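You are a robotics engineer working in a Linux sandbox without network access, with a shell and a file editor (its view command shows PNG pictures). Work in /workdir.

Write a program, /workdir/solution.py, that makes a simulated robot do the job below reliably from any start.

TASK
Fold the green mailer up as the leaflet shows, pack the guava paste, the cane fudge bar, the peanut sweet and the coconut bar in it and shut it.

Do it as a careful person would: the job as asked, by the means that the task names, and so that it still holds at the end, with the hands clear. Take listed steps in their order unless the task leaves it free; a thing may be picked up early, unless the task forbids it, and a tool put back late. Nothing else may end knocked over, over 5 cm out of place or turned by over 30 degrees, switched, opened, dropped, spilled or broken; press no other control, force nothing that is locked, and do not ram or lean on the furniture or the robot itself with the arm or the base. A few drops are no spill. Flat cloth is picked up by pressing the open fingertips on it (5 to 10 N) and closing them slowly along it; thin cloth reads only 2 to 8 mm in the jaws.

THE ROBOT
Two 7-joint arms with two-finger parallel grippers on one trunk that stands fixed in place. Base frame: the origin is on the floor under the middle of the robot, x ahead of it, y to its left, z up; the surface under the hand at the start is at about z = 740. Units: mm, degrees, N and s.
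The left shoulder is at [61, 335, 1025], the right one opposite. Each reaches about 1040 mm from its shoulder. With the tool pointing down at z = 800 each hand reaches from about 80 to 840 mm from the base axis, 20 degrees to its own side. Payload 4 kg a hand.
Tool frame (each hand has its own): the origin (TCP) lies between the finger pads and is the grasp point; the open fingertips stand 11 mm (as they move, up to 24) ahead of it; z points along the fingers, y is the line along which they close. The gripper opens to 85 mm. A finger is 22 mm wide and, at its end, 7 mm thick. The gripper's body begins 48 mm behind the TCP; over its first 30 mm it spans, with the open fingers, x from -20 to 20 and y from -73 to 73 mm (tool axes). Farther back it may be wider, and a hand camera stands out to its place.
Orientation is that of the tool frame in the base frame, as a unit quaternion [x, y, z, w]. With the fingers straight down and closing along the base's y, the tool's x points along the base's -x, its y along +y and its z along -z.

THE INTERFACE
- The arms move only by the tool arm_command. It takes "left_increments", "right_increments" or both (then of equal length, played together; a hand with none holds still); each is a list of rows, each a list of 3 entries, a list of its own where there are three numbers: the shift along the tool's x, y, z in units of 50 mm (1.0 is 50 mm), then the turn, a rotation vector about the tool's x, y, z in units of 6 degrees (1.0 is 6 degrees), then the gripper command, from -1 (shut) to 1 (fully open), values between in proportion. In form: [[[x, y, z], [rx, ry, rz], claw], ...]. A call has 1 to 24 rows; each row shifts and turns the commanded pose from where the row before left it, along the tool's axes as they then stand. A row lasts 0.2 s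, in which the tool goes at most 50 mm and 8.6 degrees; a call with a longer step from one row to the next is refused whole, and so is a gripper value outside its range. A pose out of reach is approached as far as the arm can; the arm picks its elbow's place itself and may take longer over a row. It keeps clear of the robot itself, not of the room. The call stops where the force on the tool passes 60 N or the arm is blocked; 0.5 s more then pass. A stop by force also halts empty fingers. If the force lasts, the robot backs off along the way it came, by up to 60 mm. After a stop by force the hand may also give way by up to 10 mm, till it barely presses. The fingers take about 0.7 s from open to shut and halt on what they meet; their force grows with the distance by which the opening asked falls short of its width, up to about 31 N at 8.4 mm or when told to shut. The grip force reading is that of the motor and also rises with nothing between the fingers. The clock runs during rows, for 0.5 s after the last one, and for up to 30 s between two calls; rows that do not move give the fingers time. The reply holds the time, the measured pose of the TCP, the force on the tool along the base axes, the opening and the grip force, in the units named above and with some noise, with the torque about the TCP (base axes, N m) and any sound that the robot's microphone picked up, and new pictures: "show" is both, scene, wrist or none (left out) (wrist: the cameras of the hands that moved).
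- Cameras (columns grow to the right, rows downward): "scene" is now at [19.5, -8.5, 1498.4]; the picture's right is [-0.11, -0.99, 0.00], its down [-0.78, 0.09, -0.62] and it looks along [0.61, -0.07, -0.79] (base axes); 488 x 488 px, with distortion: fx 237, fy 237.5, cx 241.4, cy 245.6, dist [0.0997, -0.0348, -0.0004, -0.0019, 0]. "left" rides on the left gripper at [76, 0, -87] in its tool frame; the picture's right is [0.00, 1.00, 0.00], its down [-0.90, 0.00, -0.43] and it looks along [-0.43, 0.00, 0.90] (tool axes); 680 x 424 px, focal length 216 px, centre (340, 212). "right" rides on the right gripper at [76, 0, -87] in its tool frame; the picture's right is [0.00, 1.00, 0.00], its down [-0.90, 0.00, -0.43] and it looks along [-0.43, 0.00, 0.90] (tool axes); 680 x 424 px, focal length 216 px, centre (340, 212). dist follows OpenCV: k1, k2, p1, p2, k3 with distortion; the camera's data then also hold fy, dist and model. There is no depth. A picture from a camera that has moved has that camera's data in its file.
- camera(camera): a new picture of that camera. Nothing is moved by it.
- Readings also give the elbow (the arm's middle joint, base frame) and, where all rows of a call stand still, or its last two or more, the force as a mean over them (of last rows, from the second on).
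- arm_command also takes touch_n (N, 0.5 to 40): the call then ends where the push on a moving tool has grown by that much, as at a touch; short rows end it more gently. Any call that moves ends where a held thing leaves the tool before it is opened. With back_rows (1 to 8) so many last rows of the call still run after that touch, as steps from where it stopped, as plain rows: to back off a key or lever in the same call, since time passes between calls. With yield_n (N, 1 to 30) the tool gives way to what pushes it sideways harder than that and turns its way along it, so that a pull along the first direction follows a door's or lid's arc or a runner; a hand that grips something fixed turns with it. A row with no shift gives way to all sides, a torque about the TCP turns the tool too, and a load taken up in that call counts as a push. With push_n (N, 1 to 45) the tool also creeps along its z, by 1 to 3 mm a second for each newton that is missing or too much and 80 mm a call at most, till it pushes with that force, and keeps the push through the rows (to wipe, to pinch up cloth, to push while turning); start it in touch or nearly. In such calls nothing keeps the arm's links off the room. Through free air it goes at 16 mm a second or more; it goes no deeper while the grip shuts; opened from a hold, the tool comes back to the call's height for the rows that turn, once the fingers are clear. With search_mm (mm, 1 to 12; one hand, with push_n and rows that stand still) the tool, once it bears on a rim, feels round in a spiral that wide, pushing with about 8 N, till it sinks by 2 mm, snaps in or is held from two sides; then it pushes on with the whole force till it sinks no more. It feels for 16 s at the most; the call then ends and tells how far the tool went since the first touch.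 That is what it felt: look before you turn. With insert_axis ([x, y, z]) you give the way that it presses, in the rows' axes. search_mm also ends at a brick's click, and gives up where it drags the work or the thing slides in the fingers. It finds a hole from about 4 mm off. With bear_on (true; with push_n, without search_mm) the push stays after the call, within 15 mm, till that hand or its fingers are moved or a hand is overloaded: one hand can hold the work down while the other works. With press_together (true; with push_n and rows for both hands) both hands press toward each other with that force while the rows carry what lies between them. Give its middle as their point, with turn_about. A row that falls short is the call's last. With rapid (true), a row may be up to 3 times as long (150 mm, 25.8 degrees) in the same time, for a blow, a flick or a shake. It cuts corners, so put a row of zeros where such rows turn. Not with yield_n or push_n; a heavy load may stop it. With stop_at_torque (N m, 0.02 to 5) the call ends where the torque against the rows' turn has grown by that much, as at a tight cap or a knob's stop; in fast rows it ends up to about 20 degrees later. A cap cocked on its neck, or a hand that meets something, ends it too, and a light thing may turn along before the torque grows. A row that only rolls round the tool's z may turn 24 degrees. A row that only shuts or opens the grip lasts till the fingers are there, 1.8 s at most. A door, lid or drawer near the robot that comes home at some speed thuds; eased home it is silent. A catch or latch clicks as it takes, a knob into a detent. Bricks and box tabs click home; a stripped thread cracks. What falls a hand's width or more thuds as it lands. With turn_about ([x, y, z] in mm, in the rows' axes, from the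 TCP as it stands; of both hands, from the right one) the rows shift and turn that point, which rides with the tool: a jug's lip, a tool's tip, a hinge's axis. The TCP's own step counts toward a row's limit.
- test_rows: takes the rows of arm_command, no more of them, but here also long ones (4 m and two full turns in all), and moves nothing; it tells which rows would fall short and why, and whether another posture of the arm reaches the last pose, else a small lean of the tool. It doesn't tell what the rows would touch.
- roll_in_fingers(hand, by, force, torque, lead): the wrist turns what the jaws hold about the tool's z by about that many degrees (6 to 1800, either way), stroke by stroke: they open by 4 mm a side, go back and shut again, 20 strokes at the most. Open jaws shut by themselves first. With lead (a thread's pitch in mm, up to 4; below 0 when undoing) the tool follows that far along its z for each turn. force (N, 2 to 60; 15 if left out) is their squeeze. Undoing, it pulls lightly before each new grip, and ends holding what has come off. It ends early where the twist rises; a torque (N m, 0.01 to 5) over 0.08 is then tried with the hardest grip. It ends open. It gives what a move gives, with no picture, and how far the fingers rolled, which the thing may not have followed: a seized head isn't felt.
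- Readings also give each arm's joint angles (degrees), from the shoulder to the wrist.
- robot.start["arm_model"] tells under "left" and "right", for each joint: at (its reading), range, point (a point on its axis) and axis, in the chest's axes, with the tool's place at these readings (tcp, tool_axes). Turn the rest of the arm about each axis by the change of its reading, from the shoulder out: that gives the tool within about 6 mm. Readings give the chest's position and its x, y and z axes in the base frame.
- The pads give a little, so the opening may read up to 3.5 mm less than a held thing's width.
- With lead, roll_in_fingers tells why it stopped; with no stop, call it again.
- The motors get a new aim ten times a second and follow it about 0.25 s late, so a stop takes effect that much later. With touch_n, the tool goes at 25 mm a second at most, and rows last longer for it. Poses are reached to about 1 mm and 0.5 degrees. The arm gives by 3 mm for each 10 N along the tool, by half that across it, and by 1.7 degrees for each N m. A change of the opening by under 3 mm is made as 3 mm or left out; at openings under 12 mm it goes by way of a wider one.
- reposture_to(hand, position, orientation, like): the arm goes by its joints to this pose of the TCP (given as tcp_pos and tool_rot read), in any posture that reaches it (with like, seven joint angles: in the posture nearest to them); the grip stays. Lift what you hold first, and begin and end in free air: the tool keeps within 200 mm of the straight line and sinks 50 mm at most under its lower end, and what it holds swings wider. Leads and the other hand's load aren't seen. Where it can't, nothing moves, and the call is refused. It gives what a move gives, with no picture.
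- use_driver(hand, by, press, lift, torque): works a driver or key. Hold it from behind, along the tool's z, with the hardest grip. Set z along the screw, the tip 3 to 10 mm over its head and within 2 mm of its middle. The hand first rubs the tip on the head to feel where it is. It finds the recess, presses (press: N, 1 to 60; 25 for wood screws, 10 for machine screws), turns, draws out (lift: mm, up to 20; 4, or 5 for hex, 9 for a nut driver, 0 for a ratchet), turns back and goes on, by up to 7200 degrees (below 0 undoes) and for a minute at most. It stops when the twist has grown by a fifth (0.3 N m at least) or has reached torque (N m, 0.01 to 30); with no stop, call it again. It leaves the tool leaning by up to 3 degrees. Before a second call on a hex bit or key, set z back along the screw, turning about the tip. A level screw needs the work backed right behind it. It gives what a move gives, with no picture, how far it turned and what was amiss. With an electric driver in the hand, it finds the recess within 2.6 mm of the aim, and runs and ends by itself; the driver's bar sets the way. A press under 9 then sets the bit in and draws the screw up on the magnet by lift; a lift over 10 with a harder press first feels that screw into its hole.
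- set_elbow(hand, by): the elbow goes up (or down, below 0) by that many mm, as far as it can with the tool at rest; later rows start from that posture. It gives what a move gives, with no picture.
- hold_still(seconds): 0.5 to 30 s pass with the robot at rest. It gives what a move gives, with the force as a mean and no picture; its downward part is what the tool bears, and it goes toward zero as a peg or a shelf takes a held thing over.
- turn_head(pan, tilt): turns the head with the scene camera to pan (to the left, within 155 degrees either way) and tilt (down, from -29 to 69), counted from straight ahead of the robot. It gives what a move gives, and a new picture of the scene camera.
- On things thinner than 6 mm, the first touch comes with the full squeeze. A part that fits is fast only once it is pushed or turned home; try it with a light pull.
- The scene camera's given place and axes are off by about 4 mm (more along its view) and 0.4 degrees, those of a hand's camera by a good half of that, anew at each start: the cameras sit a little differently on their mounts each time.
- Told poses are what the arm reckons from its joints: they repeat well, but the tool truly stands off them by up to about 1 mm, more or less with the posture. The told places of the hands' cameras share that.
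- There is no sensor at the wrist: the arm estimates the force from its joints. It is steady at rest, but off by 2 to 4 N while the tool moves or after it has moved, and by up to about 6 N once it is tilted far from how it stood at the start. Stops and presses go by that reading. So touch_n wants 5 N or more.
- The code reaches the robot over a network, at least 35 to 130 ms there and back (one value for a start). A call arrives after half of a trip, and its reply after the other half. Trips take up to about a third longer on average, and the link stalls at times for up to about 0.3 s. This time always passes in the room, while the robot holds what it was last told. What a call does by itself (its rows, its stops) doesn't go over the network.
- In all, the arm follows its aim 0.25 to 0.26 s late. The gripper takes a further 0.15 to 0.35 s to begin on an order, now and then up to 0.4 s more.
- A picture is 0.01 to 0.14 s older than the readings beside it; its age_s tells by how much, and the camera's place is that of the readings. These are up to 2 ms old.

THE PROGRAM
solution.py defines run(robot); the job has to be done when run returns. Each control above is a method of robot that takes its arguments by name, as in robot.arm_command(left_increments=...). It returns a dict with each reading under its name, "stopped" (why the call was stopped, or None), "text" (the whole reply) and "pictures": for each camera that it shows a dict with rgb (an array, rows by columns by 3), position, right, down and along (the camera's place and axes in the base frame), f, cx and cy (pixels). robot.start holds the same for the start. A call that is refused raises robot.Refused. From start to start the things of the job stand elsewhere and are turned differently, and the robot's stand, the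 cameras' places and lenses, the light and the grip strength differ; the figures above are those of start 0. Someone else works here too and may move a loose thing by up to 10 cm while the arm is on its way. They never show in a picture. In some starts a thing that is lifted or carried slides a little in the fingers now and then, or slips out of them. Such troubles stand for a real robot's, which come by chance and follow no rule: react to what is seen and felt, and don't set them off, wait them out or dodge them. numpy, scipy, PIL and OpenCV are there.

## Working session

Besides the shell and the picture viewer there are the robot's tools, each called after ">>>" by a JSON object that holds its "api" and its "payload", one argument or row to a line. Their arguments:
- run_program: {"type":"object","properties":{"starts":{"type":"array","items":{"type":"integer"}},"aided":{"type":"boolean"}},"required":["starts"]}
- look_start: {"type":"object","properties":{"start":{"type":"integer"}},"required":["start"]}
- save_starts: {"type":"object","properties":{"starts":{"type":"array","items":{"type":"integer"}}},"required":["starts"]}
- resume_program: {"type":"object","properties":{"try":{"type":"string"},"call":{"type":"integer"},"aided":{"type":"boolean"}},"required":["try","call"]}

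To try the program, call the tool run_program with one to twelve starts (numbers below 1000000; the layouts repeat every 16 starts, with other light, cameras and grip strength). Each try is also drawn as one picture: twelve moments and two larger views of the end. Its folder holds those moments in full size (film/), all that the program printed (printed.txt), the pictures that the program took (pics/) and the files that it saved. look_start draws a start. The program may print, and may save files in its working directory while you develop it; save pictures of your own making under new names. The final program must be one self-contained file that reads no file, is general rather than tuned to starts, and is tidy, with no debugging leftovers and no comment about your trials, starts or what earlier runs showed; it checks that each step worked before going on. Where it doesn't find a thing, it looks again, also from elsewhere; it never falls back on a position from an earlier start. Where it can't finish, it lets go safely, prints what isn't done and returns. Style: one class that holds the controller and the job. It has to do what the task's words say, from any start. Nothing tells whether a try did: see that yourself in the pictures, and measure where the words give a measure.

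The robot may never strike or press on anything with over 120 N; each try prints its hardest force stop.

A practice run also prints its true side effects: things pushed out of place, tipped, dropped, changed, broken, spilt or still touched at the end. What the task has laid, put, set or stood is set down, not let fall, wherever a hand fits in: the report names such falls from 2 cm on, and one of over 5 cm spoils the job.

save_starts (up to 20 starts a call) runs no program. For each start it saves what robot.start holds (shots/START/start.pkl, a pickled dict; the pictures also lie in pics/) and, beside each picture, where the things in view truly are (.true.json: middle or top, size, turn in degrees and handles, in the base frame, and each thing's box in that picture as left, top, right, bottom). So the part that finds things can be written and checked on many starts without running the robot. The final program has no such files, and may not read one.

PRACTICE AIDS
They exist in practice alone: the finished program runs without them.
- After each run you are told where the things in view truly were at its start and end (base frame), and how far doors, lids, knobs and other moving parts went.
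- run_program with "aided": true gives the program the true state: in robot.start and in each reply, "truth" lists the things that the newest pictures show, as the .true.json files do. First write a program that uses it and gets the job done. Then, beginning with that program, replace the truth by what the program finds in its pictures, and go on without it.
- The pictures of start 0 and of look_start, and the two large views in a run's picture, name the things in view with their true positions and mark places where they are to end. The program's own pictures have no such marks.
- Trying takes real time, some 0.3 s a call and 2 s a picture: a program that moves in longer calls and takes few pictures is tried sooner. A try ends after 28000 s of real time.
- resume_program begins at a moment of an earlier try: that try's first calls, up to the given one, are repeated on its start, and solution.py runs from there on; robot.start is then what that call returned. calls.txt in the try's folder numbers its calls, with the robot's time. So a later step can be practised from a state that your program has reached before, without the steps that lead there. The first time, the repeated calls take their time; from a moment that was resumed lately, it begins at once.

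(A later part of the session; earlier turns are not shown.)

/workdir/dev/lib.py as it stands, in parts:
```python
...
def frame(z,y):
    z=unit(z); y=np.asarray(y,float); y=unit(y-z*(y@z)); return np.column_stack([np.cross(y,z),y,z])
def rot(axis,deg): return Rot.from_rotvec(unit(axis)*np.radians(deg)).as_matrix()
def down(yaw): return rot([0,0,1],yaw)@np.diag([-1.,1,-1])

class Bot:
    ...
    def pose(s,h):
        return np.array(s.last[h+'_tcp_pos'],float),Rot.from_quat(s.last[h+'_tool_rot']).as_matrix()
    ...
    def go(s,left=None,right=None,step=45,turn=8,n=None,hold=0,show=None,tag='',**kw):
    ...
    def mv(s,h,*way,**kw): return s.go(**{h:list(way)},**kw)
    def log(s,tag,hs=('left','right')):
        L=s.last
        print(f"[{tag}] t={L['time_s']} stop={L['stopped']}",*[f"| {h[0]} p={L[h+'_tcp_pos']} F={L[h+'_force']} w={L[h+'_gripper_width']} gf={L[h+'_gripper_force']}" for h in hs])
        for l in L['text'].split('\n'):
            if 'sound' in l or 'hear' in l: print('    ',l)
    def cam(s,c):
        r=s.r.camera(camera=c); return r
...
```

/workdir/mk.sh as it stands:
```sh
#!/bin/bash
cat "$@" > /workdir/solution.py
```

```bash
cd /workdir; ls -R runs/002_start1; cut -c1-700 runs/002_start1/printed.txt; cat runs/002_start1/calls.txt | cut -c1-300
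```

```text
runs/002_start1:
calls.txt
film
film.png
pics
printed.txt
solution.py

runs/002_start1/film:
00_0s.png
01_0s.png
02_7s.png
03_7s.png
04_7s.png
05_13s.png
06_13s.png
07_13s.png
08_13s.png
09_13s.png
10_15s.png
11_15s.png

runs/002_start1/pics:
000_left.json
000_left.png
000_right.json
000_right.png
000_scene.json
000_scene.png
001_left.json
001_left.png
002_left.json
002_left.png
004_left.json
004_left.png
005_left.json
005_left.png
006_left.json
006_left.png
007_left.json
007_left.png
009_scene.json
009_scene.png
010_left.json
010_left.png
dict_keys(['stopped', 'text', 'time_s', 'left_tcp_pos', 'left_tool_rot', 'left_force', 'left_wrist_torque', 'left_gripper_width', 'left_gripper_force', 'left_joint angles', 'left_elbow', 'right_tcp_pos', 'right_tool_rot', 'right_force', 'right_wrist_torque', 'right_gripper_width', 'right_gripper_force', 'right_joint angles', 'right_elbow', 'chest position', 'chest axes', 'head pan, tilt', 'truth', 'pictures', 'arm_model'])
[{'name': 'green mailer', 'centre': [523.0, 14.0, 741.0], 'size': [186.0, 108.0, 3.0], 'yaw': -86.0, 'tilt': 0, 'foot_top_z': [740.0, 743.0]}, {'name': 'guava paste', 'centre': [560.0, 278.0, 750.0], 'size': [66.0, 40.0, 20.0], 'yaw': 100.0, 'tilt': 0, 'foot_top_z': [740.0, 760.0]}, {'name': 'green mailer inside', 'top': [527.0, 14.0, 743.0], 'size': [142.0, 81.0], 'yaw': -86.0}, {'name': 'cane fudge bar', 'centre': [724.0, 351.0, 750.0], 'size': [64.0, 38.0, 20.0], 'yaw': 107.0, 'tilt': 0, 'foot_top_z': [740.0, 760.0]}, {'name': 'peanut sweet', 'centre': [515.0, -383.0, 749.0], 'size': [58.0, 38.0, 18.0], 'yaw': 11.0, 'tilt': 0, 'foot_top_z': [740.0, 758.0]}, {'name': 'coconut bar', 'centre
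/workdir/runs/002_start1 True
[leaf] t=3.1 stop=None | l p=[760.6, -29.5, 1000.8] F=[0.5, -1.3, 1.2] w=85.2 gf=0.1
6.5383148193359375
time_s: 3.1
left_tcp_pos: [760.6, -29.5, 1000.8]
left_tool_rot: [-0.001, 0.966, 0.0, 0.258]
left_force: [0.5, -1.3, 1.2]
left_wrist_torque: [0.04, 0.3, -0.04]
left_gripper_width: 85.2
left_gripper_force: 0.1
left_joint angles: [27.1, 55.6, -22.7, 36.0, 38.9, 68.2, 135.8]
left_elbow: [371.0, 178.0, 1264.1]
right_tcp_pos: [570.3, -301.4, 972.0]
right_tool_rot: [-0.001, 1.0, -0.001, 0.0]
right_force: [0.0, -0.7, -0.6]
right_wrist_torque: [0.16, -0.03, -0.01]
right_gripper_width: 85.2
right_gripper_force: 0.1
right_joint angles: [-28.3, 44.8, -62.9, 77.4, 39.5, 80.9, 146.7]
right_elbow: [313.1, -477.1, 1327.0]
left joints allow a turn about the tool's z of: [40.0, -330.0]
chest position: [0.1, 0.0, 1024.8]
chest axes: [[1.0, 0.0, 0.0], [0.0, 1.0, 0.0], [0.0, 0.0, 1.0]]
head pan, tilt: [2.1, 44.2]
dict_keys(['stopped', 'text', 'time_s', 'left_tcp_pos', 'left_tool_rot', 'left_force', 'left_wrist_torque', 'left_gripper_width', 'left_gripper_force', 'left_joint angles', 'left_elbow', 'right_tcp_pos', 'right_tool_rot', 'right_force', 'right_wrist_torque', 'right_gripper_width', 'right_gripper_force', 'right_joint angles', 'right_elbow', "left joints allow a turn about the tool's z of", 'chest position', 'chest axes', 'head pan, tilt', 'truth', 'pictures'])
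[{'name': 'green mailer', 'centre': [523.0, 14.0, 741.0], 'size': [186.0, 108.0, 3.0], 'yaw': -86.0, 'tilt': 0, 'foot_top_z': [740.0, 743.0]}, {'name': 'guava paste', 'centre': [560.0, 278.0, 750.0], 'size': [66.0, 40.0, 20.0], 'yaw': 100.0, 'tilt': 0, 'foot_top_z': [740.0, 760.0]}, {'name': 'green mailer inside', 'top': [527.0, 14.0, 743.0], 'size': [142.0, 81.0], 'yaw': -86.0}, {'name': 'cane fudge bar', 'centre': [724.0, 351.0, 750.0], 'size': [64.0, 38.0, 20.0], 'yaw': 107.0, 'tilt': 0, 'foot_top_z': [740.0, 760.0]}, {'name': 'peanut sweet', 'centre': [515.0, -383.0, 749.0], 'size': [58.0, 38.0, 18.0], 'yaw': 11.0, 'tilt': 0, 'foot_top_z': [740.0, 758.0]}, {'name': 'coconut bar', 'centre
[leaf] t=7.2 stop=None | l p=[827.5, -28.2, 958.9] F=[-1.4, -0.1, 2.1] w=85.2 gf=0.0
[leaf] t=8.7 stop=None | l p=[827.4, -29.2, 957.8] F=[0.7, 0.6, 0.5] w=85.2 gf=0.2
[leaf] t=10.2 stop=None | l p=[825.6, -37.7, 952.6] F=[1.9, 0.5, -1.9] w=85.2 gf=0.1
[leaf] t=11.4 stop=None | l p=[831.5, -30.8, 872.5] F=[1.0, 1.4, 1.6] w=85.2 gf=0.1
[blank] t=13.2 stop=None | l p=[599.2, -1.5, 950.1] F=[1.1, -0.5, 0.0] w=85.2 gf=0.1
taken
dict_keys(['stopped', 'text', 'taken', 'truth', 'pictures'])
[blank] t=14.7 stop=None | l p=[568.0, -40.2, 894.7] F=[0.7, 1.2, -1.0] w=85.2 gf=0.0
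1 3.1 s arm_command
2 7.2 s arm_command
3 8.7 s arm_command
4 10.2 s arm_command
5 11.4 s arm_command
6 13.2 s arm_command
7 13.2 s camera
8 14.7 s arm_command
```

View /workdir/runs/002_start1/film.png

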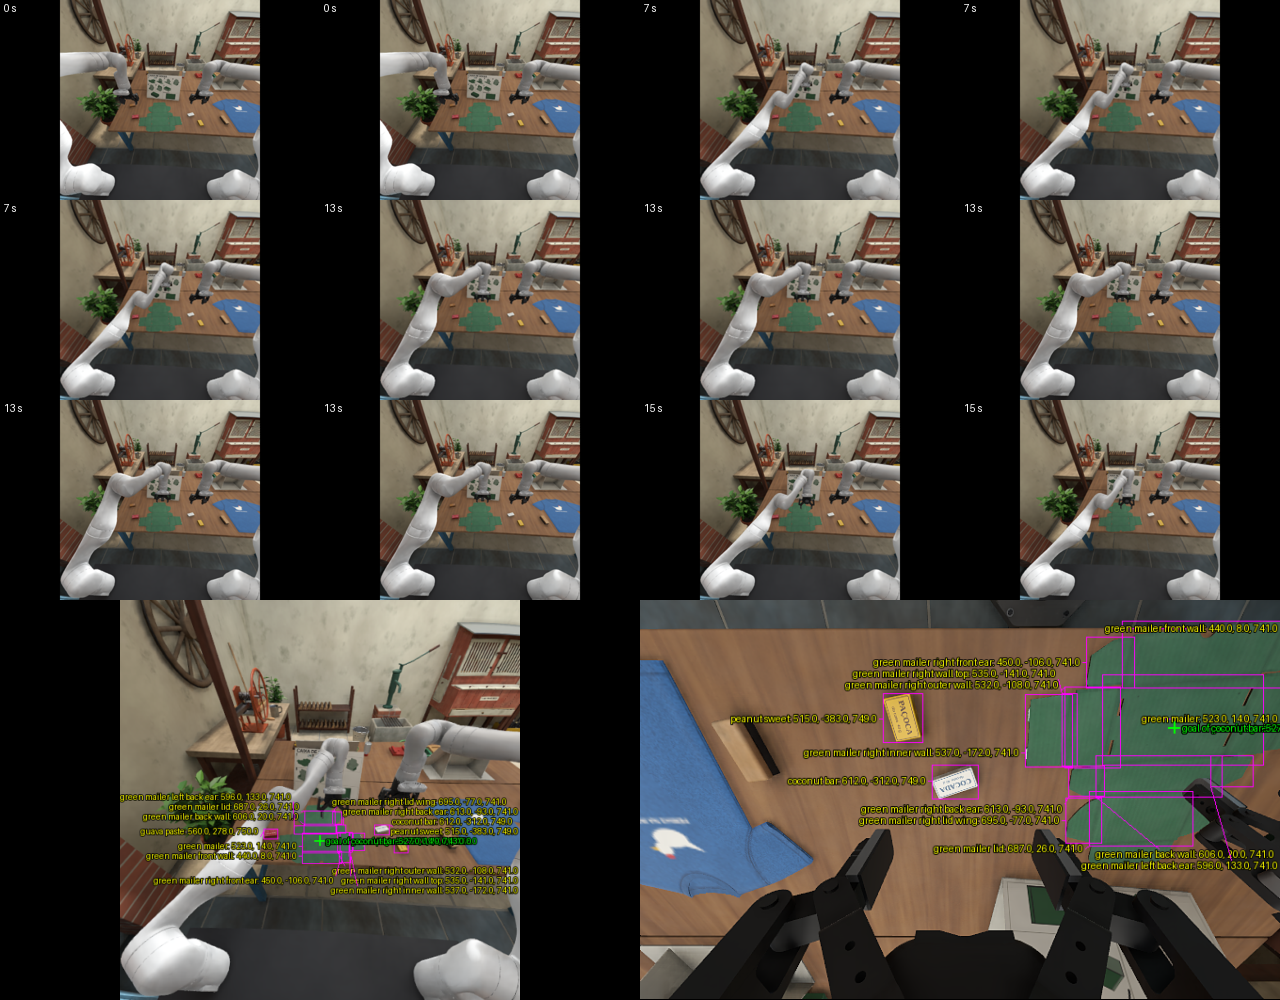

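```bash
cd /workdir; cat > mont.py <<'E'
import sys
from PIL import Image, ImageDraw
# mont.py out cols scale files...
out,cols,sc=sys.argv[1],int(sys.argv[2]),float(sys.argv[3]); fs=sys.argv[4:]
ims=[Image.open(f).convert('RGB') for f in fs]
ims=[i.resize((int(i.width*sc),int(i.height*sc)),Image.LANCZOS) for i in ims]
w=max(i.width for i in ims);h=max(i.height for i in ims)
W=Image.new('RGB',(w*cols,h*((len(ims)+cols-1)//cols)))
for k,i in enumerate(ims):
    d=ImageDraw.Draw(i); d.rectangle((0,0,110,12),fill='black'); d.text((2,0),fs[k].split('/')[-1],fill='yellow')
    W.paste(i,((k%cols)*w,(k//cols)*h))
W.save(out)
E
cd runs/002_start1/pics; python3 /workdir/mont.py /workdir/tmp/a.png 2 1 001_left.png 002_left.png 005_left.png 006_left.png 007_left.png 010_left.png; grep -o "{'name': '[a-z ]*', 'centre': [^}]*}" ../printed.txt | grep -v mailer | sort -u
```

```text
{'name': 'cane fudge bar', 'centre': [724.0, 351.0, 750.0], 'size': [64.0, 38.0, 20.0], 'yaw': 107.0, 'tilt': 0, 'foot_top_z': [740.0, 760.0]}
{'name': 'coconut bar', 'centre': [612.0, -312.0, 749.0], 'size': [68.0, 34.0, 18.0], 'yaw': -70.0, 'tilt': 0, 'foot_top_z': [740.0, 758.0]}
{'name': 'guava paste', 'centre': [560.0, 278.0, 750.0], 'size': [66.0, 40.0, 20.0], 'yaw': 100.0, 'tilt': 0, 'foot_top_z': [740.0, 760.0]}
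{'name': 'leaflet', 'centre': [947.0, -15.0, 873.0], 'size': [420.0, 193.0, 265.0], 'yaw': -96.0, 'tilt': 0, 'foot_top_z': [740.0, 1005.0]}
{'name': 'peanut sweet', 'centre': [515.0, -383.0, 749.0], 'size': [58.0, 38.0, 18.0], 'yaw': 11.0, 'tilt': 0, 'foot_top_z': [740.0, 758.0]}
```

View /workdir/tmp/a.png

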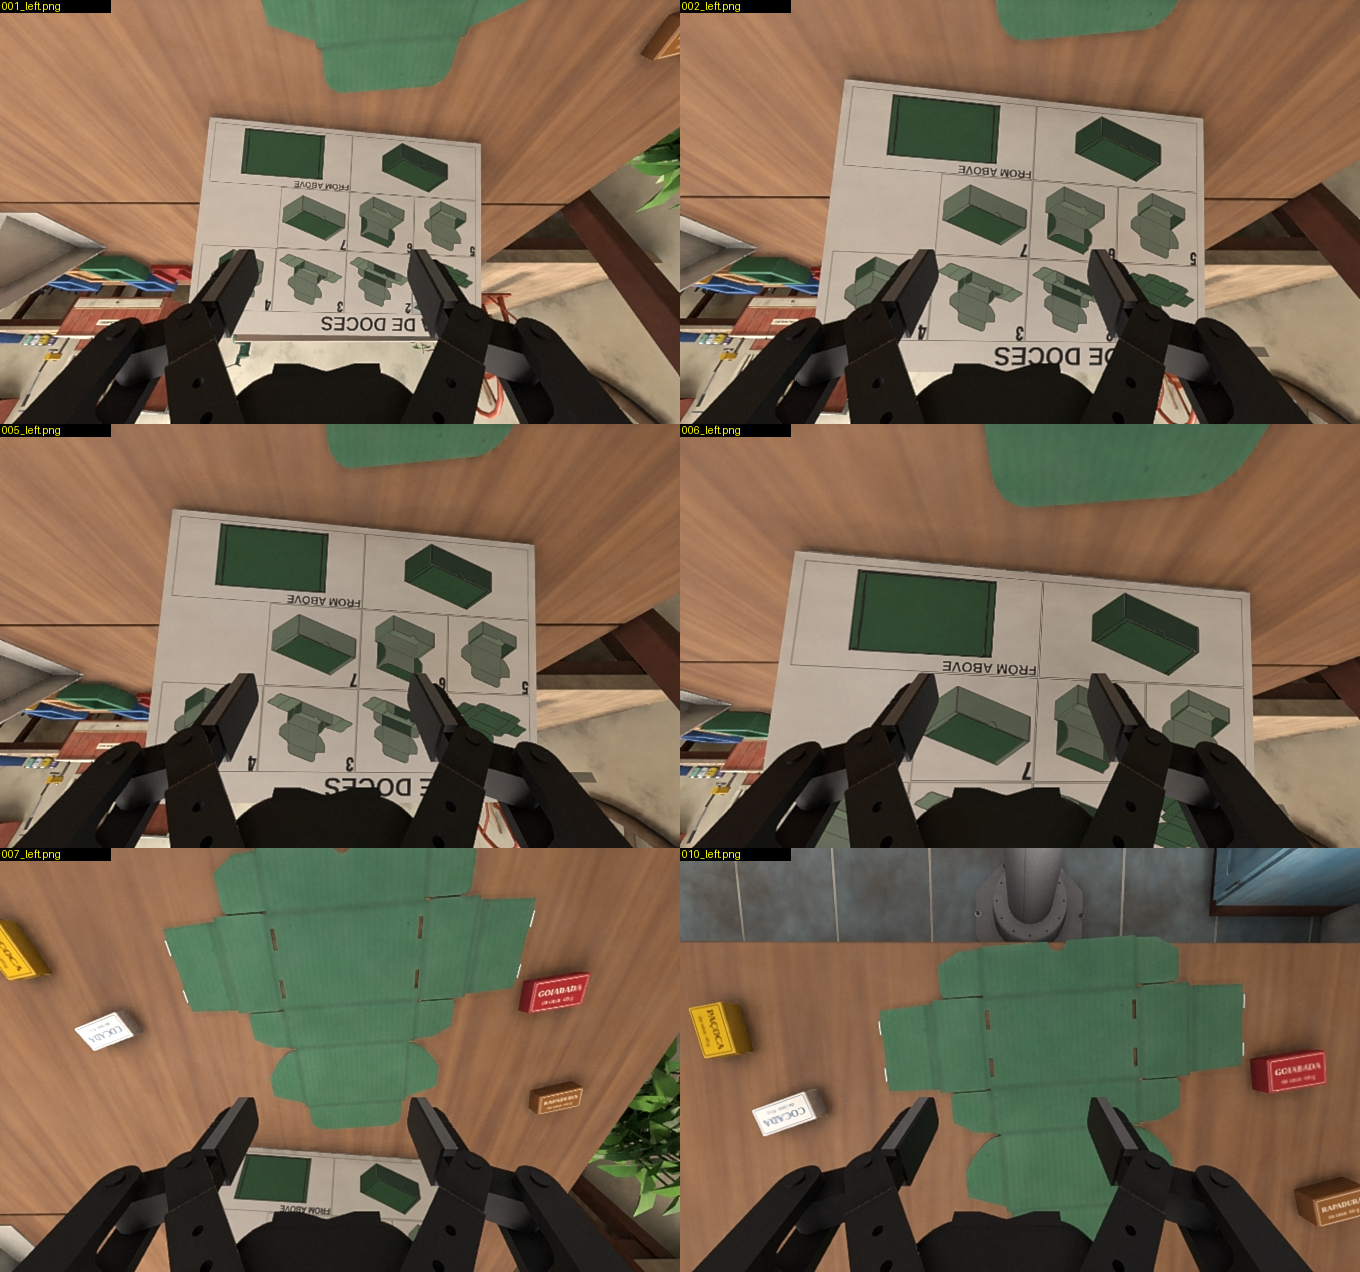

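```bash
cd /workdir; python3 -c "
from PIL import Image
a=Image.open('runs/002_start1/pics/002_left.png').crop((120,70,540,380)).rotate(180).resize((1470,1085),Image.LANCZOS); a.save('tmp/a.png')
"
```

```text
(no output)
```

View /workdir/tmp/a.png

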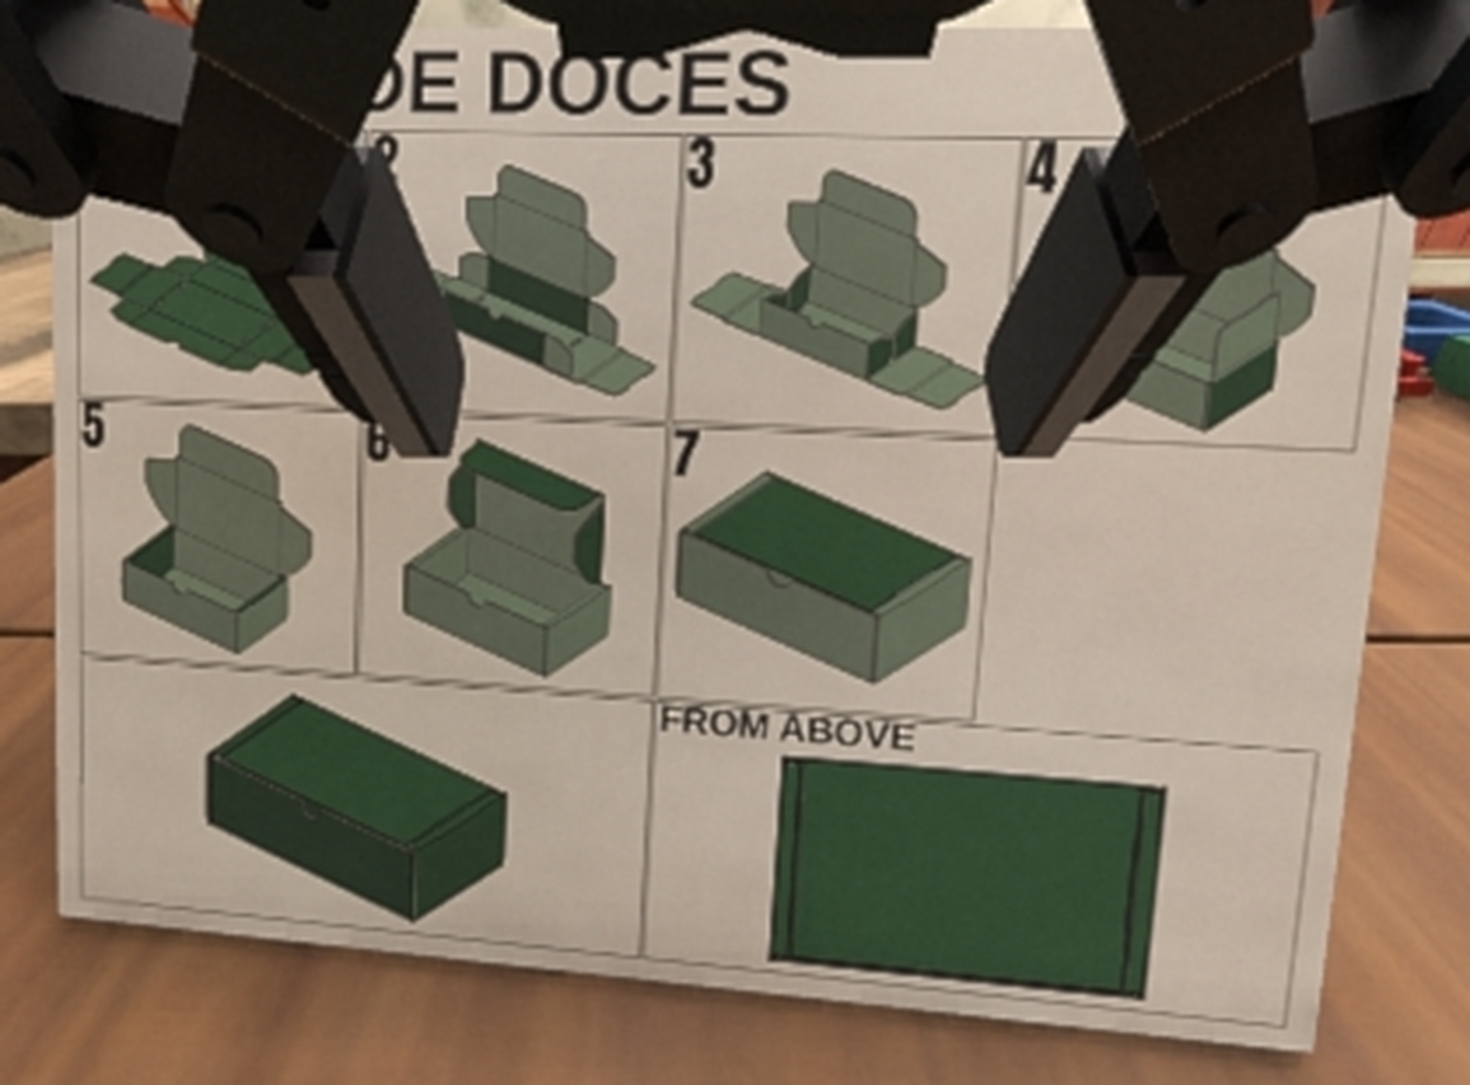

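```bash
cd /workdir; pip list 2>/dev/null | head -40; cat >> dev/lib.py <<'E'

class Box:
    def __init__(s,c,yaw):
        s.c=np.array([c[0],c[1],740.]); s.yaw=yaw; s.R=rot([0,0,1],yaw)
    def p(s,u,v,w): return s.c+s.R@np.array([u,v,w],float)
    def d(s,u,v,w): return s.R@np.array([u,v,w],float)
def angles(L):
    T=L.get('truth') or []
    o=[]
    for t in T:
        if t['name']=='green mailer': o.append(f"BASE {t['centre']} {t['yaw']} tilt {t['tilt']}")
        elif 'now' in t and abs(t['now'])>0.4: o.append(f"{t['name'][13:]}={t['now']}")
    print('      truth:',', '.join(o))
def tip(p,R,ahead=24.2): return np.asarray(p)-R[:,2]*ahead
E
cat > dev/e2.py <<'E'
def run(robot):
    b=Bot(robot)
    m=[t for t in robot.start['truth'] if t['name']=='green mailer'][0]
    B=Box(m['centre'],m['yaw'])
    # gripper photos
    RL=down(0); RR=frame([0,1,-0.45],[-1,0,0])
    print(RR)
    b.go(left=[([560,30,930],RL,0)],right=[([560,-150,900],down(90),85)],tag='a')
    b.go(right=[([560,-130,900],rot([1,0,0],60)@down(90),85)],tag='a',show='wrist')
    b.go(left=[([560,30,930],down(90),0)],tag='a'); b.cam('right')
    b.go(left=[([560,30,930],down(90),40)],tag='a',hold=3); b.cam('right')
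    b.go(left=[([560,30,930],down(90),85)],tag='a',hold=3); b.cam('right')
    b.go(left=[([560,30,930],down(90),0)],right=[([560,-250,950],down(90),0)],tag='a',hold=3)
    print(b.last['text'])
    R=down(90)
    b.mv('left',(tip(B.p(-20,0,20),R),R))
    for z in (6,4,3,2,1,0,-1,-2):
        b.mv('left',(tip(B.p(-20,0,z),R),R),hold=2,tag=f'z{z}')
    for i in range(3):
        b.last=robot.arm_command(left_increments=[[[0,0,0],[0,0,0],-1]]*3); b.log('zero')
    b.last=robot.arm_command(left_increments=[[[0,0,0.02],[0,0,0],-1]]+[[[0,0,0],[0,0,0],-1]]*3); b.log('1mm')
    b.last=robot.arm_command(right_increments=[[[0,0,0.2],[0,0,0],-1]]+[[[0,0,0],[0,0,0],-1]]*3); b.log('other')
    b.last=robot.arm_command(left_increments=[[[0,0,0],[0,0,0],-1]]*5,push_n=15,bear_on=True); b.log('bear')
    print(b.last['text'])
    b.last=robot.arm_command(right_increments=[[[0,0,0.2],[0,0,0],-1]]+[[[0,0,0],[0,0,0],-1]]*3); b.log('other')
    for d in (200,150,120,100,80,60,40):
        p,_=b.pose('left')
        b.mv('right',(p+[0,-d,10],R),tag=f'near{d}')
    print(b.last['text'])
    b.cam('scene')
E
./mk.sh dev/lib.py dev/e2.py
```

```text
(no output)
```

>>> {"api": "run_program", "payload": {
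  "starts": [10],
  "aided": true
}}

```text
start 10: the program ran to its end; ended at 38 s after 33 calls; force stops 0; side effects: sweet box is still touched; picture: runs/003_start10/film.png
truly, at the start (base frame, mm): green mailer middle [569.0, -45.0, 741.0], turned -87.0 degrees; guava paste middle [524.0, 336.0, 750.0], turned -89.0 degrees; green mailer inside top [573.0, -44.0, 743.0], turned -87.0 degrees; cane fudge bar middle [772.0, 323.0, 750.0], turned -90.0 degrees; peanut sweet middle [505.0, -361.0, 749.0], turned 149.0 degrees; coconut bar middle [772.0, -266.0, 749.0], turned 136.0 degrees; green mailer right front ear middle [494.0, -163.0, 741.0], turned to -0.0 degrees (shut 90.0, open 0.0); green mailer right inner wall middle [580.0, -231.0, 741.0], turned to 0.0 degrees (shut 90.0, open 0.0); green mailer right wall top middle [578.0, -199.0, 741.0], turned to 0.0 degrees (shut 90.0, open 0.0); green mailer right outer wall middle [576.0, -167.0, 741.0], turned to -0.0 degrees (shut 90.0, open 0.0); green mailer left inner wall middle [559.0, 142.0, 741.0], turned to 0.0 degrees (shut 90.0, open 0.0); green mailer right back ear middle [657.0, -154.0, 741.0], turned to 0.0 degrees (shut 90.0, open 0.0); green mailer front wall middle [487.0, -49.0, 741.0], turned to 0.0 degrees (shut 90.0, open 0.0); green mailer left wall top middle [561.0, 110.0, 741.0], turned to 0.0 degrees (shut 90.0, open 0.0); green mailer left front ear middle [482.0, 64.0, 741.0], turned to -0.0 degrees (shut 90.0, open 0.0); green mailer left outer wall middle [563.0, 78.0, 741.0], turned to -0.0 degrees (shut 90.0, open 0.0)
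truly, at the end (base frame, mm): green mailer middle [569.0, -45.0, 741.0], turned -87.0 degrees; guava paste middle [524.0, 336.0, 750.0], turned -89.0 degrees; green mailer inside top [573.0, -44.0, 743.0], turned -87.0 degrees; cane fudge bar middle [772.0, 323.0, 750.0], turned -90.0 degrees; peanut sweet middle [505.0, -361.0, 749.0], turned 149.0 degrees; coconut bar middle [772.0, -266.0, 749.0], turned 136.0 degrees; green mailer back wall middle [652.0, -40.0, 741.0], turned to 0.0 degrees (shut 90.0, open 0.0); green mailer front wall middle [486.0, -49.0, 742.0], turned to 0.0 degrees (shut 90.0, open 0.0); green mailer left outer wall middle [562.0, 78.0, 741.0], turned to 0.0 degrees (shut 90.0, open 0.0); green mailer left back ear middle [644.0, 73.0, 742.0], turned to 0.0 degrees (shut 90.0, open 0.0); green mailer left front ear middle [481.0, 64.0, 742.0], turned to 0.0 degrees (shut 90.0, open 0.0); green mailer left wall top middle [561.0, 110.0, 742.0], turned to -0.0 degrees (shut 90.0, open 0.0); green mailer right outer wall middle [575.0, -167.0, 741.0], turned to 0.0 degrees (shut 90.0, open 0.0); green mailer right front ear middle [494.0, -163.0, 742.0], turned to 0.0 degrees (shut 90.0, open 0.0); green mailer right wall top middle [577.0, -199.0, 741.0], turned to -0.0 degrees (shut 90.0, open 0.0); green mailer right back ear middle [657.0, -154.0, 742.0], turned to 0.0 degrees (shut 90.0, open 0.0)
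truly, parts that move: green mailer right front ear turns from 90 (shut) to 0 (open) degrees: -0 at the start, -0 to -0 on the way, 0 at the end; green mailer right inner wall turns from 90 (shut) to 0 (open) degrees: 0 at the start, 0 to 0 on the way, 0 at the end; green mailer right wall top turns from 90 (shut) to 0 (open) degrees: 0 at the start, 0 to 0 on the way, -0 at the end; green mailer right outer wall turns from 90 (shut) to 0 (open) degrees: -0 at the start, -0 to -0 on the way, 0 at the end; green mailer left inner wall turns from 90 (shut) to 0 (open) degrees: 0 at the start, 0 to 0 on the way, 0 at the end; green mailer right back ear turns from 90 (shut) to 0 (open) degrees: 0 at the start, 0 to 0 on the way, 0 at the end; green mailer front wall turns from 90 (shut) to 0 (open) degrees: 0 at the start, 0 to 0 on the way, 0 at the end; green mailer left wall top turns from 90 (shut) to 0 (open) degrees: 0 at the start, 0 to 0 on the way, -0 at the end
orque: [0.27, -0.17, 0.01]
left_gripper_width: 0.0
left_gripper_force: 15.7
left_joint angles: [27.0, 59.5, -17.3, 64.7, 17.6, 58.1, 44.6]
left_elbow: [385.0, 171.1, 1240.0]
right_tcp_pos: [538.1, -174.9, 918.4]
right_tool_rot: [-0.566, 0.824, 0.024, 0.022]
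right_force: [-0.2, -0.2, -0.1]
right_mean force: [-0.16, -0.15, -0.13]
right_wrist_torque: [0.0, -0.02, 0.08]
right_gripper_width: 0.0
right_gripper_force: 20.1
right_joint angles: [-15.4, 84.8, -118.9, 86.6, 85.3, 115.4, 175.2]
right_elbow: [460.0, -454.9, 1068.9]
left joints allow a turn about the tool's z of: [150.0, -260.0]
chest position: [-0.5, -0.0, 1024.7]
chest axes: [[1.0, 0.0, 0.0003], [0.0, 1.0, 0.0], [-0.0003, 0.0, 1.0]]
head pan, tilt: [-3.8, 44.6]
[other] t=31.8 stop=None | l p=[568.1, -25.2, 766.4] F=[-2.8, 0.4, 15.6] w=0.0 gf=15.0 | r p=[538.5, -174.5, 908.0] F=[-0.8, -0.3, 0.5] w=0.0 gf=20.7
[near200] t=32.8 stop=None | r p=[538.0, -177.2, 903.7] F=[0.1, 0.6, -0.6] w=0.0 gf=20.4
[near150] t=33.6 stop=None | r p=[538.2, -177.6, 903.4] F=[-0.1, 0.5, -0.8] w=0.0 gf=20.4
[near120] t=34.4 stop=None | r p=[537.7, -178.1, 900.1] F=[-1.3, 0.3, 0.0] w=0.0 gf=19.9
[near100] t=35.2 stop=None | r p=[537.6, -178.2, 898.1] F=[-1.4, -0.2, 0.2] w=0.0 gf=20.3
[near80] t=36.0 stop=None | r p=[537.7, -178.1, 895.6] F=[-0.9, -0.4, 0.5] w=0.0 gf=20.4
[near60] t=36.7 stop=None | r p=[537.5, -176.5, 893.6] F=[-0.6, 0.0, 0.9] w=0.0 gf=20.4
[near40] t=37.5 stop=None | r p=[537.3, -175.2, 891.7] F=[-1.1, -0.1, 1.3] w=0.0 gf=20.5
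time_s: 37.5
left_tcp_pos: [568.1, -25.2, 766.4]
left_tool_rot: [-0.707, 0.707, -0.001, 0.0]
left_force: [-2.8, 0.4, 15.5]
left_still pressing with: 15
left_wrist_torque: [0.28, -0.17, 0.02]
left_gripper_width: 0.0
left_gripper_force: 14.8
left_joint angles: [27.0, 59.5, -17.3, 64.7, 17.6, 58.1, 44.6]
left_elbow: [385.0, 171.1, 1240.0]
right_tcp_pos: [537.3, -175.2, 891.7]
right_tool_rot: [-0.57, 0.821, 0.022, 0.016]
right_force: [-1.1, -0.1, 1.3]
right_wrist_torque: [-0.26, -0.21, 0.2]
right_gripper_width: 0.0
right_gripper_force: 20.5
right_joint angles: [-14.5, 89.2, -120.4, 88.2, 89.2, 117.4, 175.2]
right_elbow: [462.9, -450.0, 1036.1]
right hand out of reach, approached as far as the arm can: row 1 (row 1: joint 6, 7 at its end (1 is at the shoulder); short by 39.0 mm and 5.0 degrees)
right joints allow a turn about the tool's z of: [360.0, 0.0]
chest position: [-0.5, -0.0, 1024.7]
chest axes: [[1.0, 0.0, 0.0003], [0.0, 1.0, 0.0], [-0.0003, 0.0, 1.0]]
head pan, tilt: [-3.8, 44.6]
```

```bash
cd /workdir; cd runs/003_start10; grep -v "^left_\|^right_\|^chest\|^head" printed.txt | cut -c1-220; grep "joint angles" printed.txt; ls pics; cd pics; python3 /workdir/mont.py /workdir/tmp/a.png 2 1 $(ls *right.png | tail -4) $(ls *scene.png | tail -1)
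```

```text
[[-0.         -1.          0.        ]
 [-0.41036468  0.          0.91192151]
 [-0.91192151  0.         -0.41036468]]
[a] t=2.8 stop=None | l p=[560.0, 30.0, 930.2] F=[0.4, -1.3, -0.1] w=0.0 gf=19.4 | r p=[539.5, -176.3, 929.6] F=[-1.1, -0.4, -0.1] w=85.3 gf=0.1
[a] t=3.6 stop=None | r p=[539.1, -175.1, 927.6] F=[-1.2, -0.1, 0.3] w=85.3 gf=0.1
[a] t=6.6 stop=None | l p=[560.5, 29.9, 930.5] F=[0.1, -1.9, -1.1] w=0.0 gf=18.9
[a] t=8.1 stop=None | l p=[559.7, 30.1, 929.5] F=[0.2, -2.0, -0.4] w=40.0 gf=0.0
[a] t=10.1 stop=None | l p=[559.5, 30.3, 929.9] F=[-0.6, -2.2, -1.3] w=85.3 gf=0.0
[a] t=11.5 stop=None | l p=[560.4, 29.6, 930.2] F=[-0.6, -1.2, 0.0] w=15.1 gf=1.8 | r p=[538.7, -176.2, 927.6] F=[-1.5, 0.3, 1.3] w=0.0 gf=19.7
time_s: 11.5
right hand out of reach, approached as far as the arm can: row 1 (row 1: joint 6, 7 at its end (1 is at the shoulder); short by 26.0 mm and 7.0 degrees)
left joints allow a turn about the tool's z of: [140.0, -260.0]
right joints allow a turn about the tool's z of: [360.0, 0.0]
[] t=12.9 stop=None | l p=[568.0, -25.4, 784.2] F=[-0.5, -1.1, 0.1] w=0.0 gf=19.2
[z6] t=14.1 stop=None | l p=[568.1, -24.5, 770.6] F=[0.3, -1.1, -0.7] w=0.0 gf=20.0
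[z4] t=15.3 stop=None | l p=[567.7, -25.1, 767.7] F=[-0.1, -1.7, -0.8] w=0.0 gf=19.9
[z3] t=16.5 stop=None | l p=[567.8, -25.1, 767.7] F=[-0.8, -1.0, -0.7] w=0.0 gf=19.5
[z2] t=17.7 stop=None | l p=[569.3, -25.4, 766.7] F=[-0.9, -1.0, 0.4] w=0.0 gf=19.6
[z1] t=18.9 stop=None | l p=[568.0, -25.2, 766.7] F=[0.2, -1.2, 2.8] w=0.0 gf=15.0
[z0] t=20.1 stop=None | l p=[568.1, -25.2, 766.6] F=[0.0, -1.7, 7.8] w=0.0 gf=15.1
[z-1] t=21.3 stop=None | l p=[568.1, -25.2, 766.5] F=[-1.7, -0.4, 12.3] w=0.0 gf=15.3
[z-2] t=22.5 stop=None | l p=[568.1, -25.2, 766.4] F=[-3.9, 1.2, 18.6] w=0.0 gf=15.3
[zero] t=23.6 stop=None | l p=[568.1, -25.2, 766.4] F=[-3.9, 1.3, 18.5] w=0.0 gf=15.0 | r p=[538.2, -176.1, 928.0] F=[-1.7, -0.1, 0.3] w=0.0 gf=20.4
[zero] t=24.8 stop=None | l p=[568.1, -25.2, 766.4] F=[-3.9, 1.3, 18.6] w=0.0 gf=15.0 | r p=[538.2, -176.1, 928.0] F=[-1.7, -0.1, 0.3] w=0.0 gf=19.8
[zero] t=26.0 stop=None | l p=[568.1, -25.2, 766.4] F=[-3.8, 1.2, 18.5] w=0.0 gf=14.9 | r p=[538.2, -176.1, 928.0] F=[-1.8, 0.1, 0.3] w=0.0 gf=20.8
[1mm] t=27.4 stop=None | l p=[568.1, -25.2, 766.3] F=[-4.5, 1.7, 20.2] w=0.0 gf=15.0 | r p=[538.2, -176.2, 928.0] F=[-1.7, -0.1, 0.3] w=0.0 gf=20.7
[other] t=28.8 stop=None | l p=[568.1, -25.2, 766.3] F=[-4.6, 1.7, 20.2] w=0.0 gf=14.7 | r p=[538.0, -174.8, 918.6] F=[-0.2, -0.1, -0.1] w=0.0 gf=20.5
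[bear] t=30.4 stop=None | l p=[568.1, -25.2, 766.4] F=[-2.4, 0.0, 14.1] w=0.0 gf=15.7 | r p=[538.1, -174.9, 918.4] F=[-0.2, -0.2, -0.1] w=0.0 gf=20.1
time_s: 30.4
left joints allow a turn about the tool's z of: [150.0, -260.0]
[other] t=31.8 stop=None | l p=[568.1, -25.2, 766.4] F=[-2.8, 0.4, 15.6] w=0.0 gf=15.0 | r p=[538.5, -174.5, 908.0] F=[-0.8, -0.3, 0.5] w=0.0 gf=20.7
[near200] t=32.8 stop=None | r p=[538.0, -177.2, 903.7] F=[0.1, 0.6, -0.6] w=0.0 gf=20.4
[near150] t=33.6 stop=None | r p=[538.2, -177.6, 903.4] F=[-0.1, 0.5, -0.8] w=0.0 gf=20.4
[near120] t=34.4 stop=None | r p=[537.7, -178.1, 900.1] F=[-1.3, 0.3, 0.0] w=0.0 gf=19.9
[near100] t=35.2 stop=None | r p=[537.6, -178.2, 898.1] F=[-1.4, -0.2, 0.2] w=0.0 gf=20.3
[near80] t=36.0 stop=None | r p=[537.7, -178.1, 895.6] F=[-0.9, -0.4, 0.5] w=0.0 gf=20.4
[near60] t=36.7 stop=None | r p=[537.5, -176.5, 893.6] F=[-0.6, 0.0, 0.9] w=0.0 gf=20.4
[near40] t=37.5 stop=None | r p=[537.3, -175.2, 891.7] F=[-1.1, -0.1, 1.3] w=0.0 gf=20.5
time_s: 37.5
right hand out of reach, approached as far as the arm can: row 1 (row 1: joint 6, 7 at its end (1 is at the shoulder); short by 39.0 mm and 5.0 degrees)
right joints allow a turn about the tool's z of: [360.0, 0.0]
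left_joint angles: [21.4, 44.5, -20.2, 64.2, 14.6, 74.0, 49.5]
right_joint angles: [-14.8, 84.7, -120.8, 85.8, 85.8, 117.4, 175.3]
left_joint angles: [27.0, 59.5, -17.3, 64.7, 17.6, 58.1, 44.6]
right_joint angles: [-15.4, 84.8, -118.9, 86.6, 85.3, 115.4, 175.2]
left_joint angles: [27.0, 59.5, -17.3, 64.7, 17.6, 58.1, 44.6]
right_joint angles: [-14.5, 89.2, -120.4, 88.2, 89.2, 117.4, 175.2]
000_left.json
000_left.png
000_right.json
000_right.png
000_scene.json
000_scene.png
002_right.json
002_right.png
005_right.json
005_right.png
007_right.json
007_right.png
009_right.json
009_right.png
039_scene.json
039_scene.png
```

View /workdir/tmp/a.png

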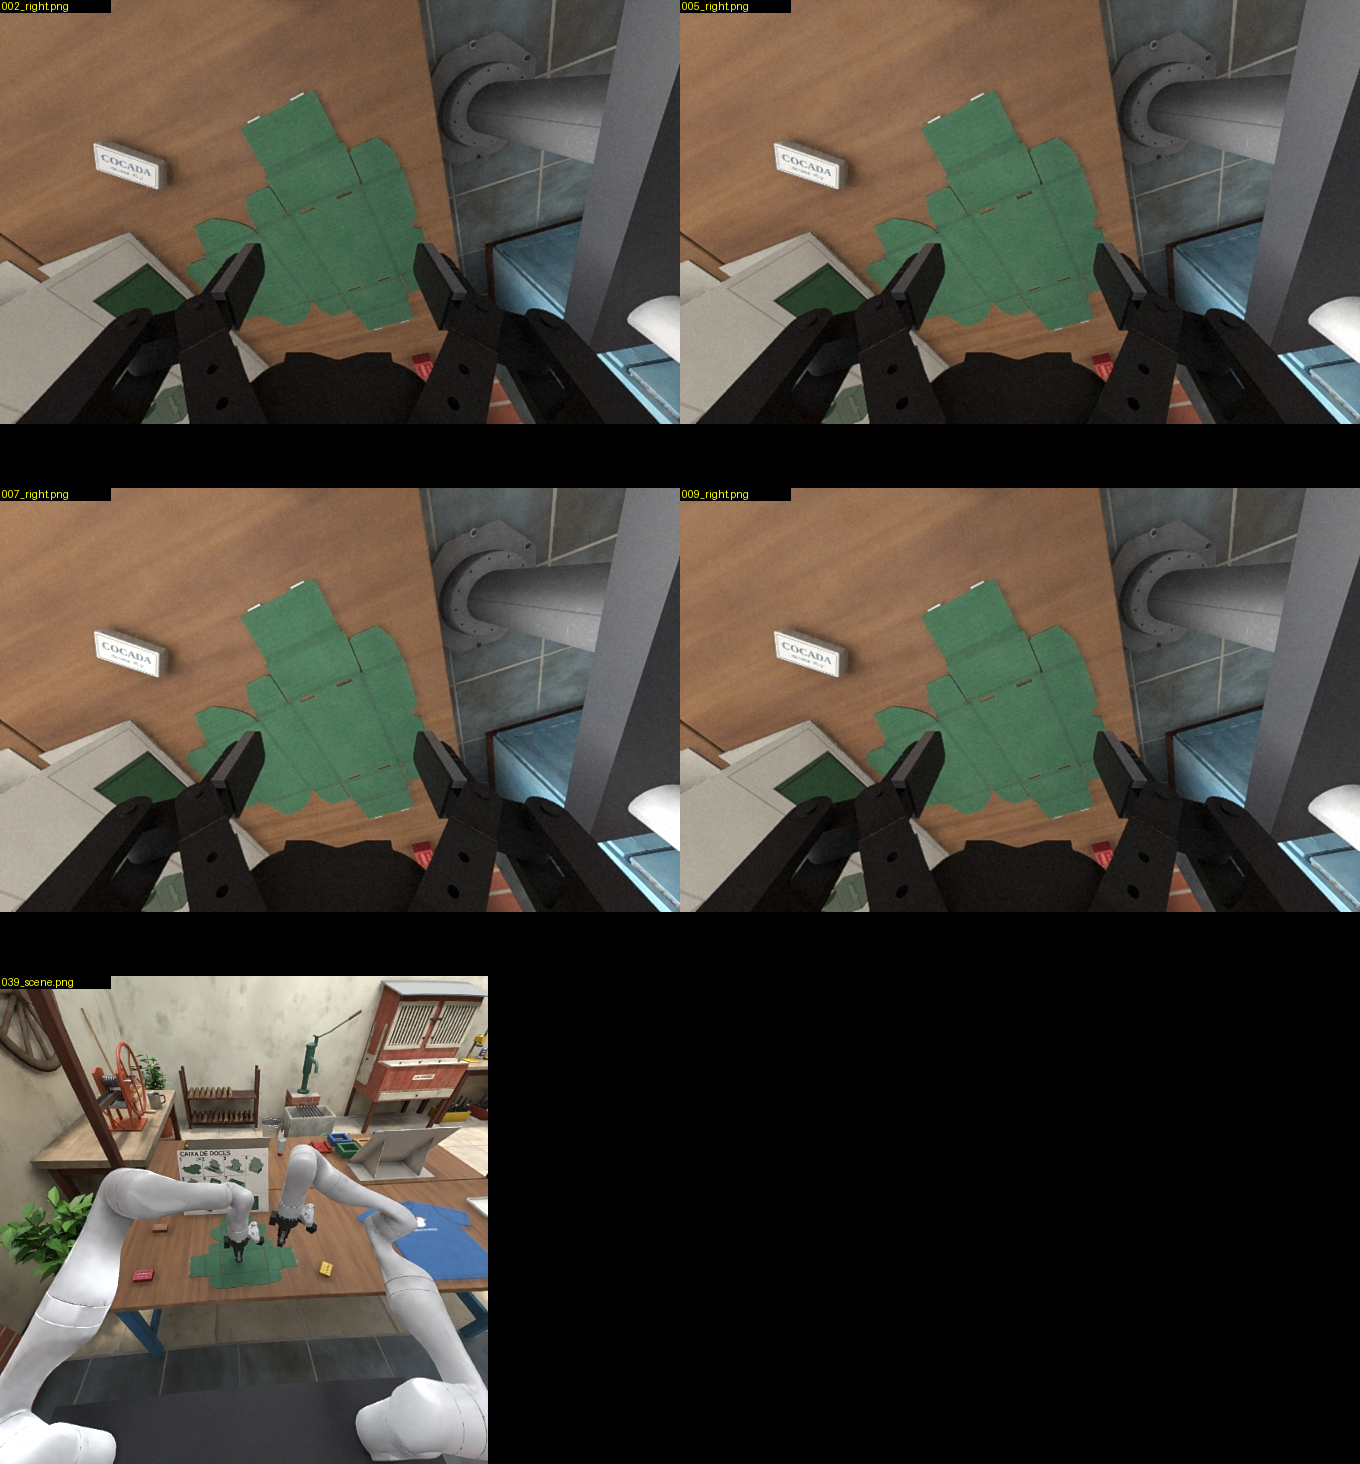

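```bash
cd /workdir; python3 -c "
import pkgutil; print([m.name for m in pkgutil.iter_modules() if 'site-packages' in str(getattr(m.module_finder,'path',''))])"; which gcc g++ cc
cat > dev/lib.py <<'E'
import numpy as np, cv2, time, json, pickle
from scipy.spatial.transform import Rotation as Rot, Slerp
from PIL import Image
T0=time.time()
def unit(v):
    v=np.asarray(v,float); return v/np.linalg.norm(v)
def frame(z,y):
    z=unit(z); y=np.asarray(y,float); y=unit(y-z*(y@z)); return np.column_stack([np.cross(y,z),y,z])
def rot(axis,deg): return Rot.from_rotvec(unit(axis)*np.radians(deg)).as_matrix()
def down(yaw): return rot([0,0,1],yaw)@np.diag([-1.,1,-1])
def sind(a): return np.sin(np.radians(a))
def cosd(a): return np.cos(np.radians(a))

class Bot:
    def __init__(s,robot,grip=None):
        s.r=robot; s.last=robot.start
        s.grip={h:(0 if s.last[h+'_gripper_width']<3 else min(85,s.last[h+'_gripper_width'])) for h in('left','right')}
        s.cmd={h:s.pose(h) for h in('left','right')}
    def pose(s,h):
        return np.array(s.last[h+'_tcp_pos'],float),Rot.from_quat(s.last[h+'_tool_rot']).as_matrix()
    def rows(s,h,way,step=45,turn=8,n=None):
        p,R=s.cmd[h]; g=s.grip[h]; out=[]
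        for w in way:
            q,Q,G=(list(w)+[None,None])[:3]
            q=p if q is None else np.asarray(q,float); Q=R if Q is None else Q; G=g if G is None else G
            rv=Rot.from_matrix(R.T@Q).as_rotvec()
            k=max(1,int(np.ceil(max(np.linalg.norm(q-p)/step,np.degrees(np.linalg.norm(rv))/turn)))) if n is None else n
            for i in range(k):
                Ri=R@Rot.from_rotvec(rv*i/k).as_matrix()
                out.append([(Ri.T@(q-p)/k/50).tolist(),(np.degrees(rv)/k/6).tolist(),float(np.clip(G/42.5-1,-1,1))])
            p,R,g=q,Q,G
        s.grip[h]=g; s.cmd[h]=(p,R)
        return out
    def go(s,left=None,right=None,step=45,turn=8,n=None,hold=0,show=None,tag='',**kw):
        R={}
        if left: R['left']=s.rows('left',left,step,turn,n)
        if right: R['right']=s.rows('right',right,step,turn,n)
        m=max(len(v) for v in R.values())+hold
        for h,v in R.items():
            while len(v)<m: v.append([[0,0,0],[0,0,0],v[-1][2]])
        for i in range(0,m,24):
            a={h+'_increments':v[i:i+24] for h,v in R.items()}
            if show and i+24>=m: a['show']=show
            s.last=s.r.arm_command(**a,**kw)
            if s.last['stopped']: break
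        s.log(tag,R.keys())
        if s.last['stopped'] or 'short by' in s.last['text']:
            for h in R: s.cmd[h]=s.pose(h)
        if show: angles(s.last)
        return s.last
    def mv(s,h,*way,**kw): return s.go(**{h:list(way)},**kw)
    def log(s,tag,hs=('left','right')):
        L=s.last; o=[]
        for h in hs:
            p,R=s.pose(h); e=p-s.cmd[h][0]; a=np.degrees(Rot.from_matrix(R@s.cmd[h][1].T).as_rotvec())
            o.append(f"| {h[0]} p={L[h+'_tcp_pos']} e={np.round(e,1).tolist()} a={np.round(a,1).tolist()} F={L[h+'_force']} w={L[h+'_gripper_width']}")
        print(f"[{tag}] t={L['time_s']} real={time.time()-T0:.0f} {L['stopped'] or ''}",*o)
        for l in L['text'].split('\n'):
            if not l.startswith(('left_','right_','time_s','chest','head','left joints','right joints')): print('    >>',l)
    def cam(s,c):
        r=s.r.camera(camera=c); angles(r); return r
class Box:
    def __init__(s,c,yaw):
        s.c=np.array([c[0],c[1],740.]); s.yaw=yaw; s.R=rot([0,0,1],yaw)
    def p(s,u,v,w): return s.c+s.R@np.array([u,v,w],float)
    def d(s,u,v,w): return s.R@np.array([u,v,w],float)
def angles(L):
    T=L.get('truth') or []
    o=[]
    for t in T:
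        if t['name']=='green mailer': o.append(f"BASE {t['centre']} {t['yaw']} tilt {t['tilt']}")
        elif 'now' in t: o.append(f"{t['name'][13:]}={t['now']:g}")
    print('      truth:',', '.join(o))
def tip(p,R,ahead=24.2,x=0,y=0): return np.asarray(p)-R@np.array([x,y,ahead])
E
cat > dev/e3.py <<'E'
def run(robot):
    b=Bot(robot)
    B=Box([569,-45],-87)
    R0=down(3)
    RL=rot(B.d(0,1,0),-25)@R0
    print(RL[:,2])
    b.go(left=[(tip(B.p(-40,0,30),RL),RL,0)],right=[(tip(B.p(45,-120,30),R0,x=-11),R0,0)],tag='a')
    print(b.last['left_joint angles'],b.last['right_joint angles'])
    b.go(left=[(tip(B.p(-40,0,-3),RL,y=8),RL,0)],right=[(tip(B.p(45,-116,0.3),R0,x=-11),R0,0)],step=10,tag='down',show='wrist')
    for v in (-112,-110,-108):
        b.mv('right',(tip(B.p(45,v,0.3),R0,x=-11),),tag=f'v{v}')
    r=53
    b.mv('right',*[(tip(B.p(45,-54-r*cosd(a),0.3+r*sind(a)),R0,x=-11),) for a in (0,5,10,15,20)],tag='20',show='wrist')
    b.mv('right',*[(tip(B.p(45,-54-r*cosd(a),0.3+r*sind(a)),R0,x=-11),) for a in (25,30,35,40,45)],tag='45',show='wrist')
    b.mv('right',(tip(B.p(45,-125,38),R0,x=-11),),tag='back',show='wrist')
E
./mk.sh dev/lib.py dev/e3.py
```

```text
['OpenGL', 'PIL', 'absl', 'etils', 'fsspec', 'glfw', 'importlib_resources', 'mujoco', 'numpy', 'scipy', 'typing_extensions', 'zipp']
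which: no gcc in (/usr/local/sbin:/usr/local/bin:/usr/sbin:/usr/bin:/sbin:/bin)
which: no g++ in (/usr/local/sbin:/usr/local/bin:/usr/sbin:/usr/bin:/sbin:/bin)
which: no cc in (/usr/local/sbin:/usr/local/bin:/usr/sbin:/usr/bin:/sbin:/bin)
```

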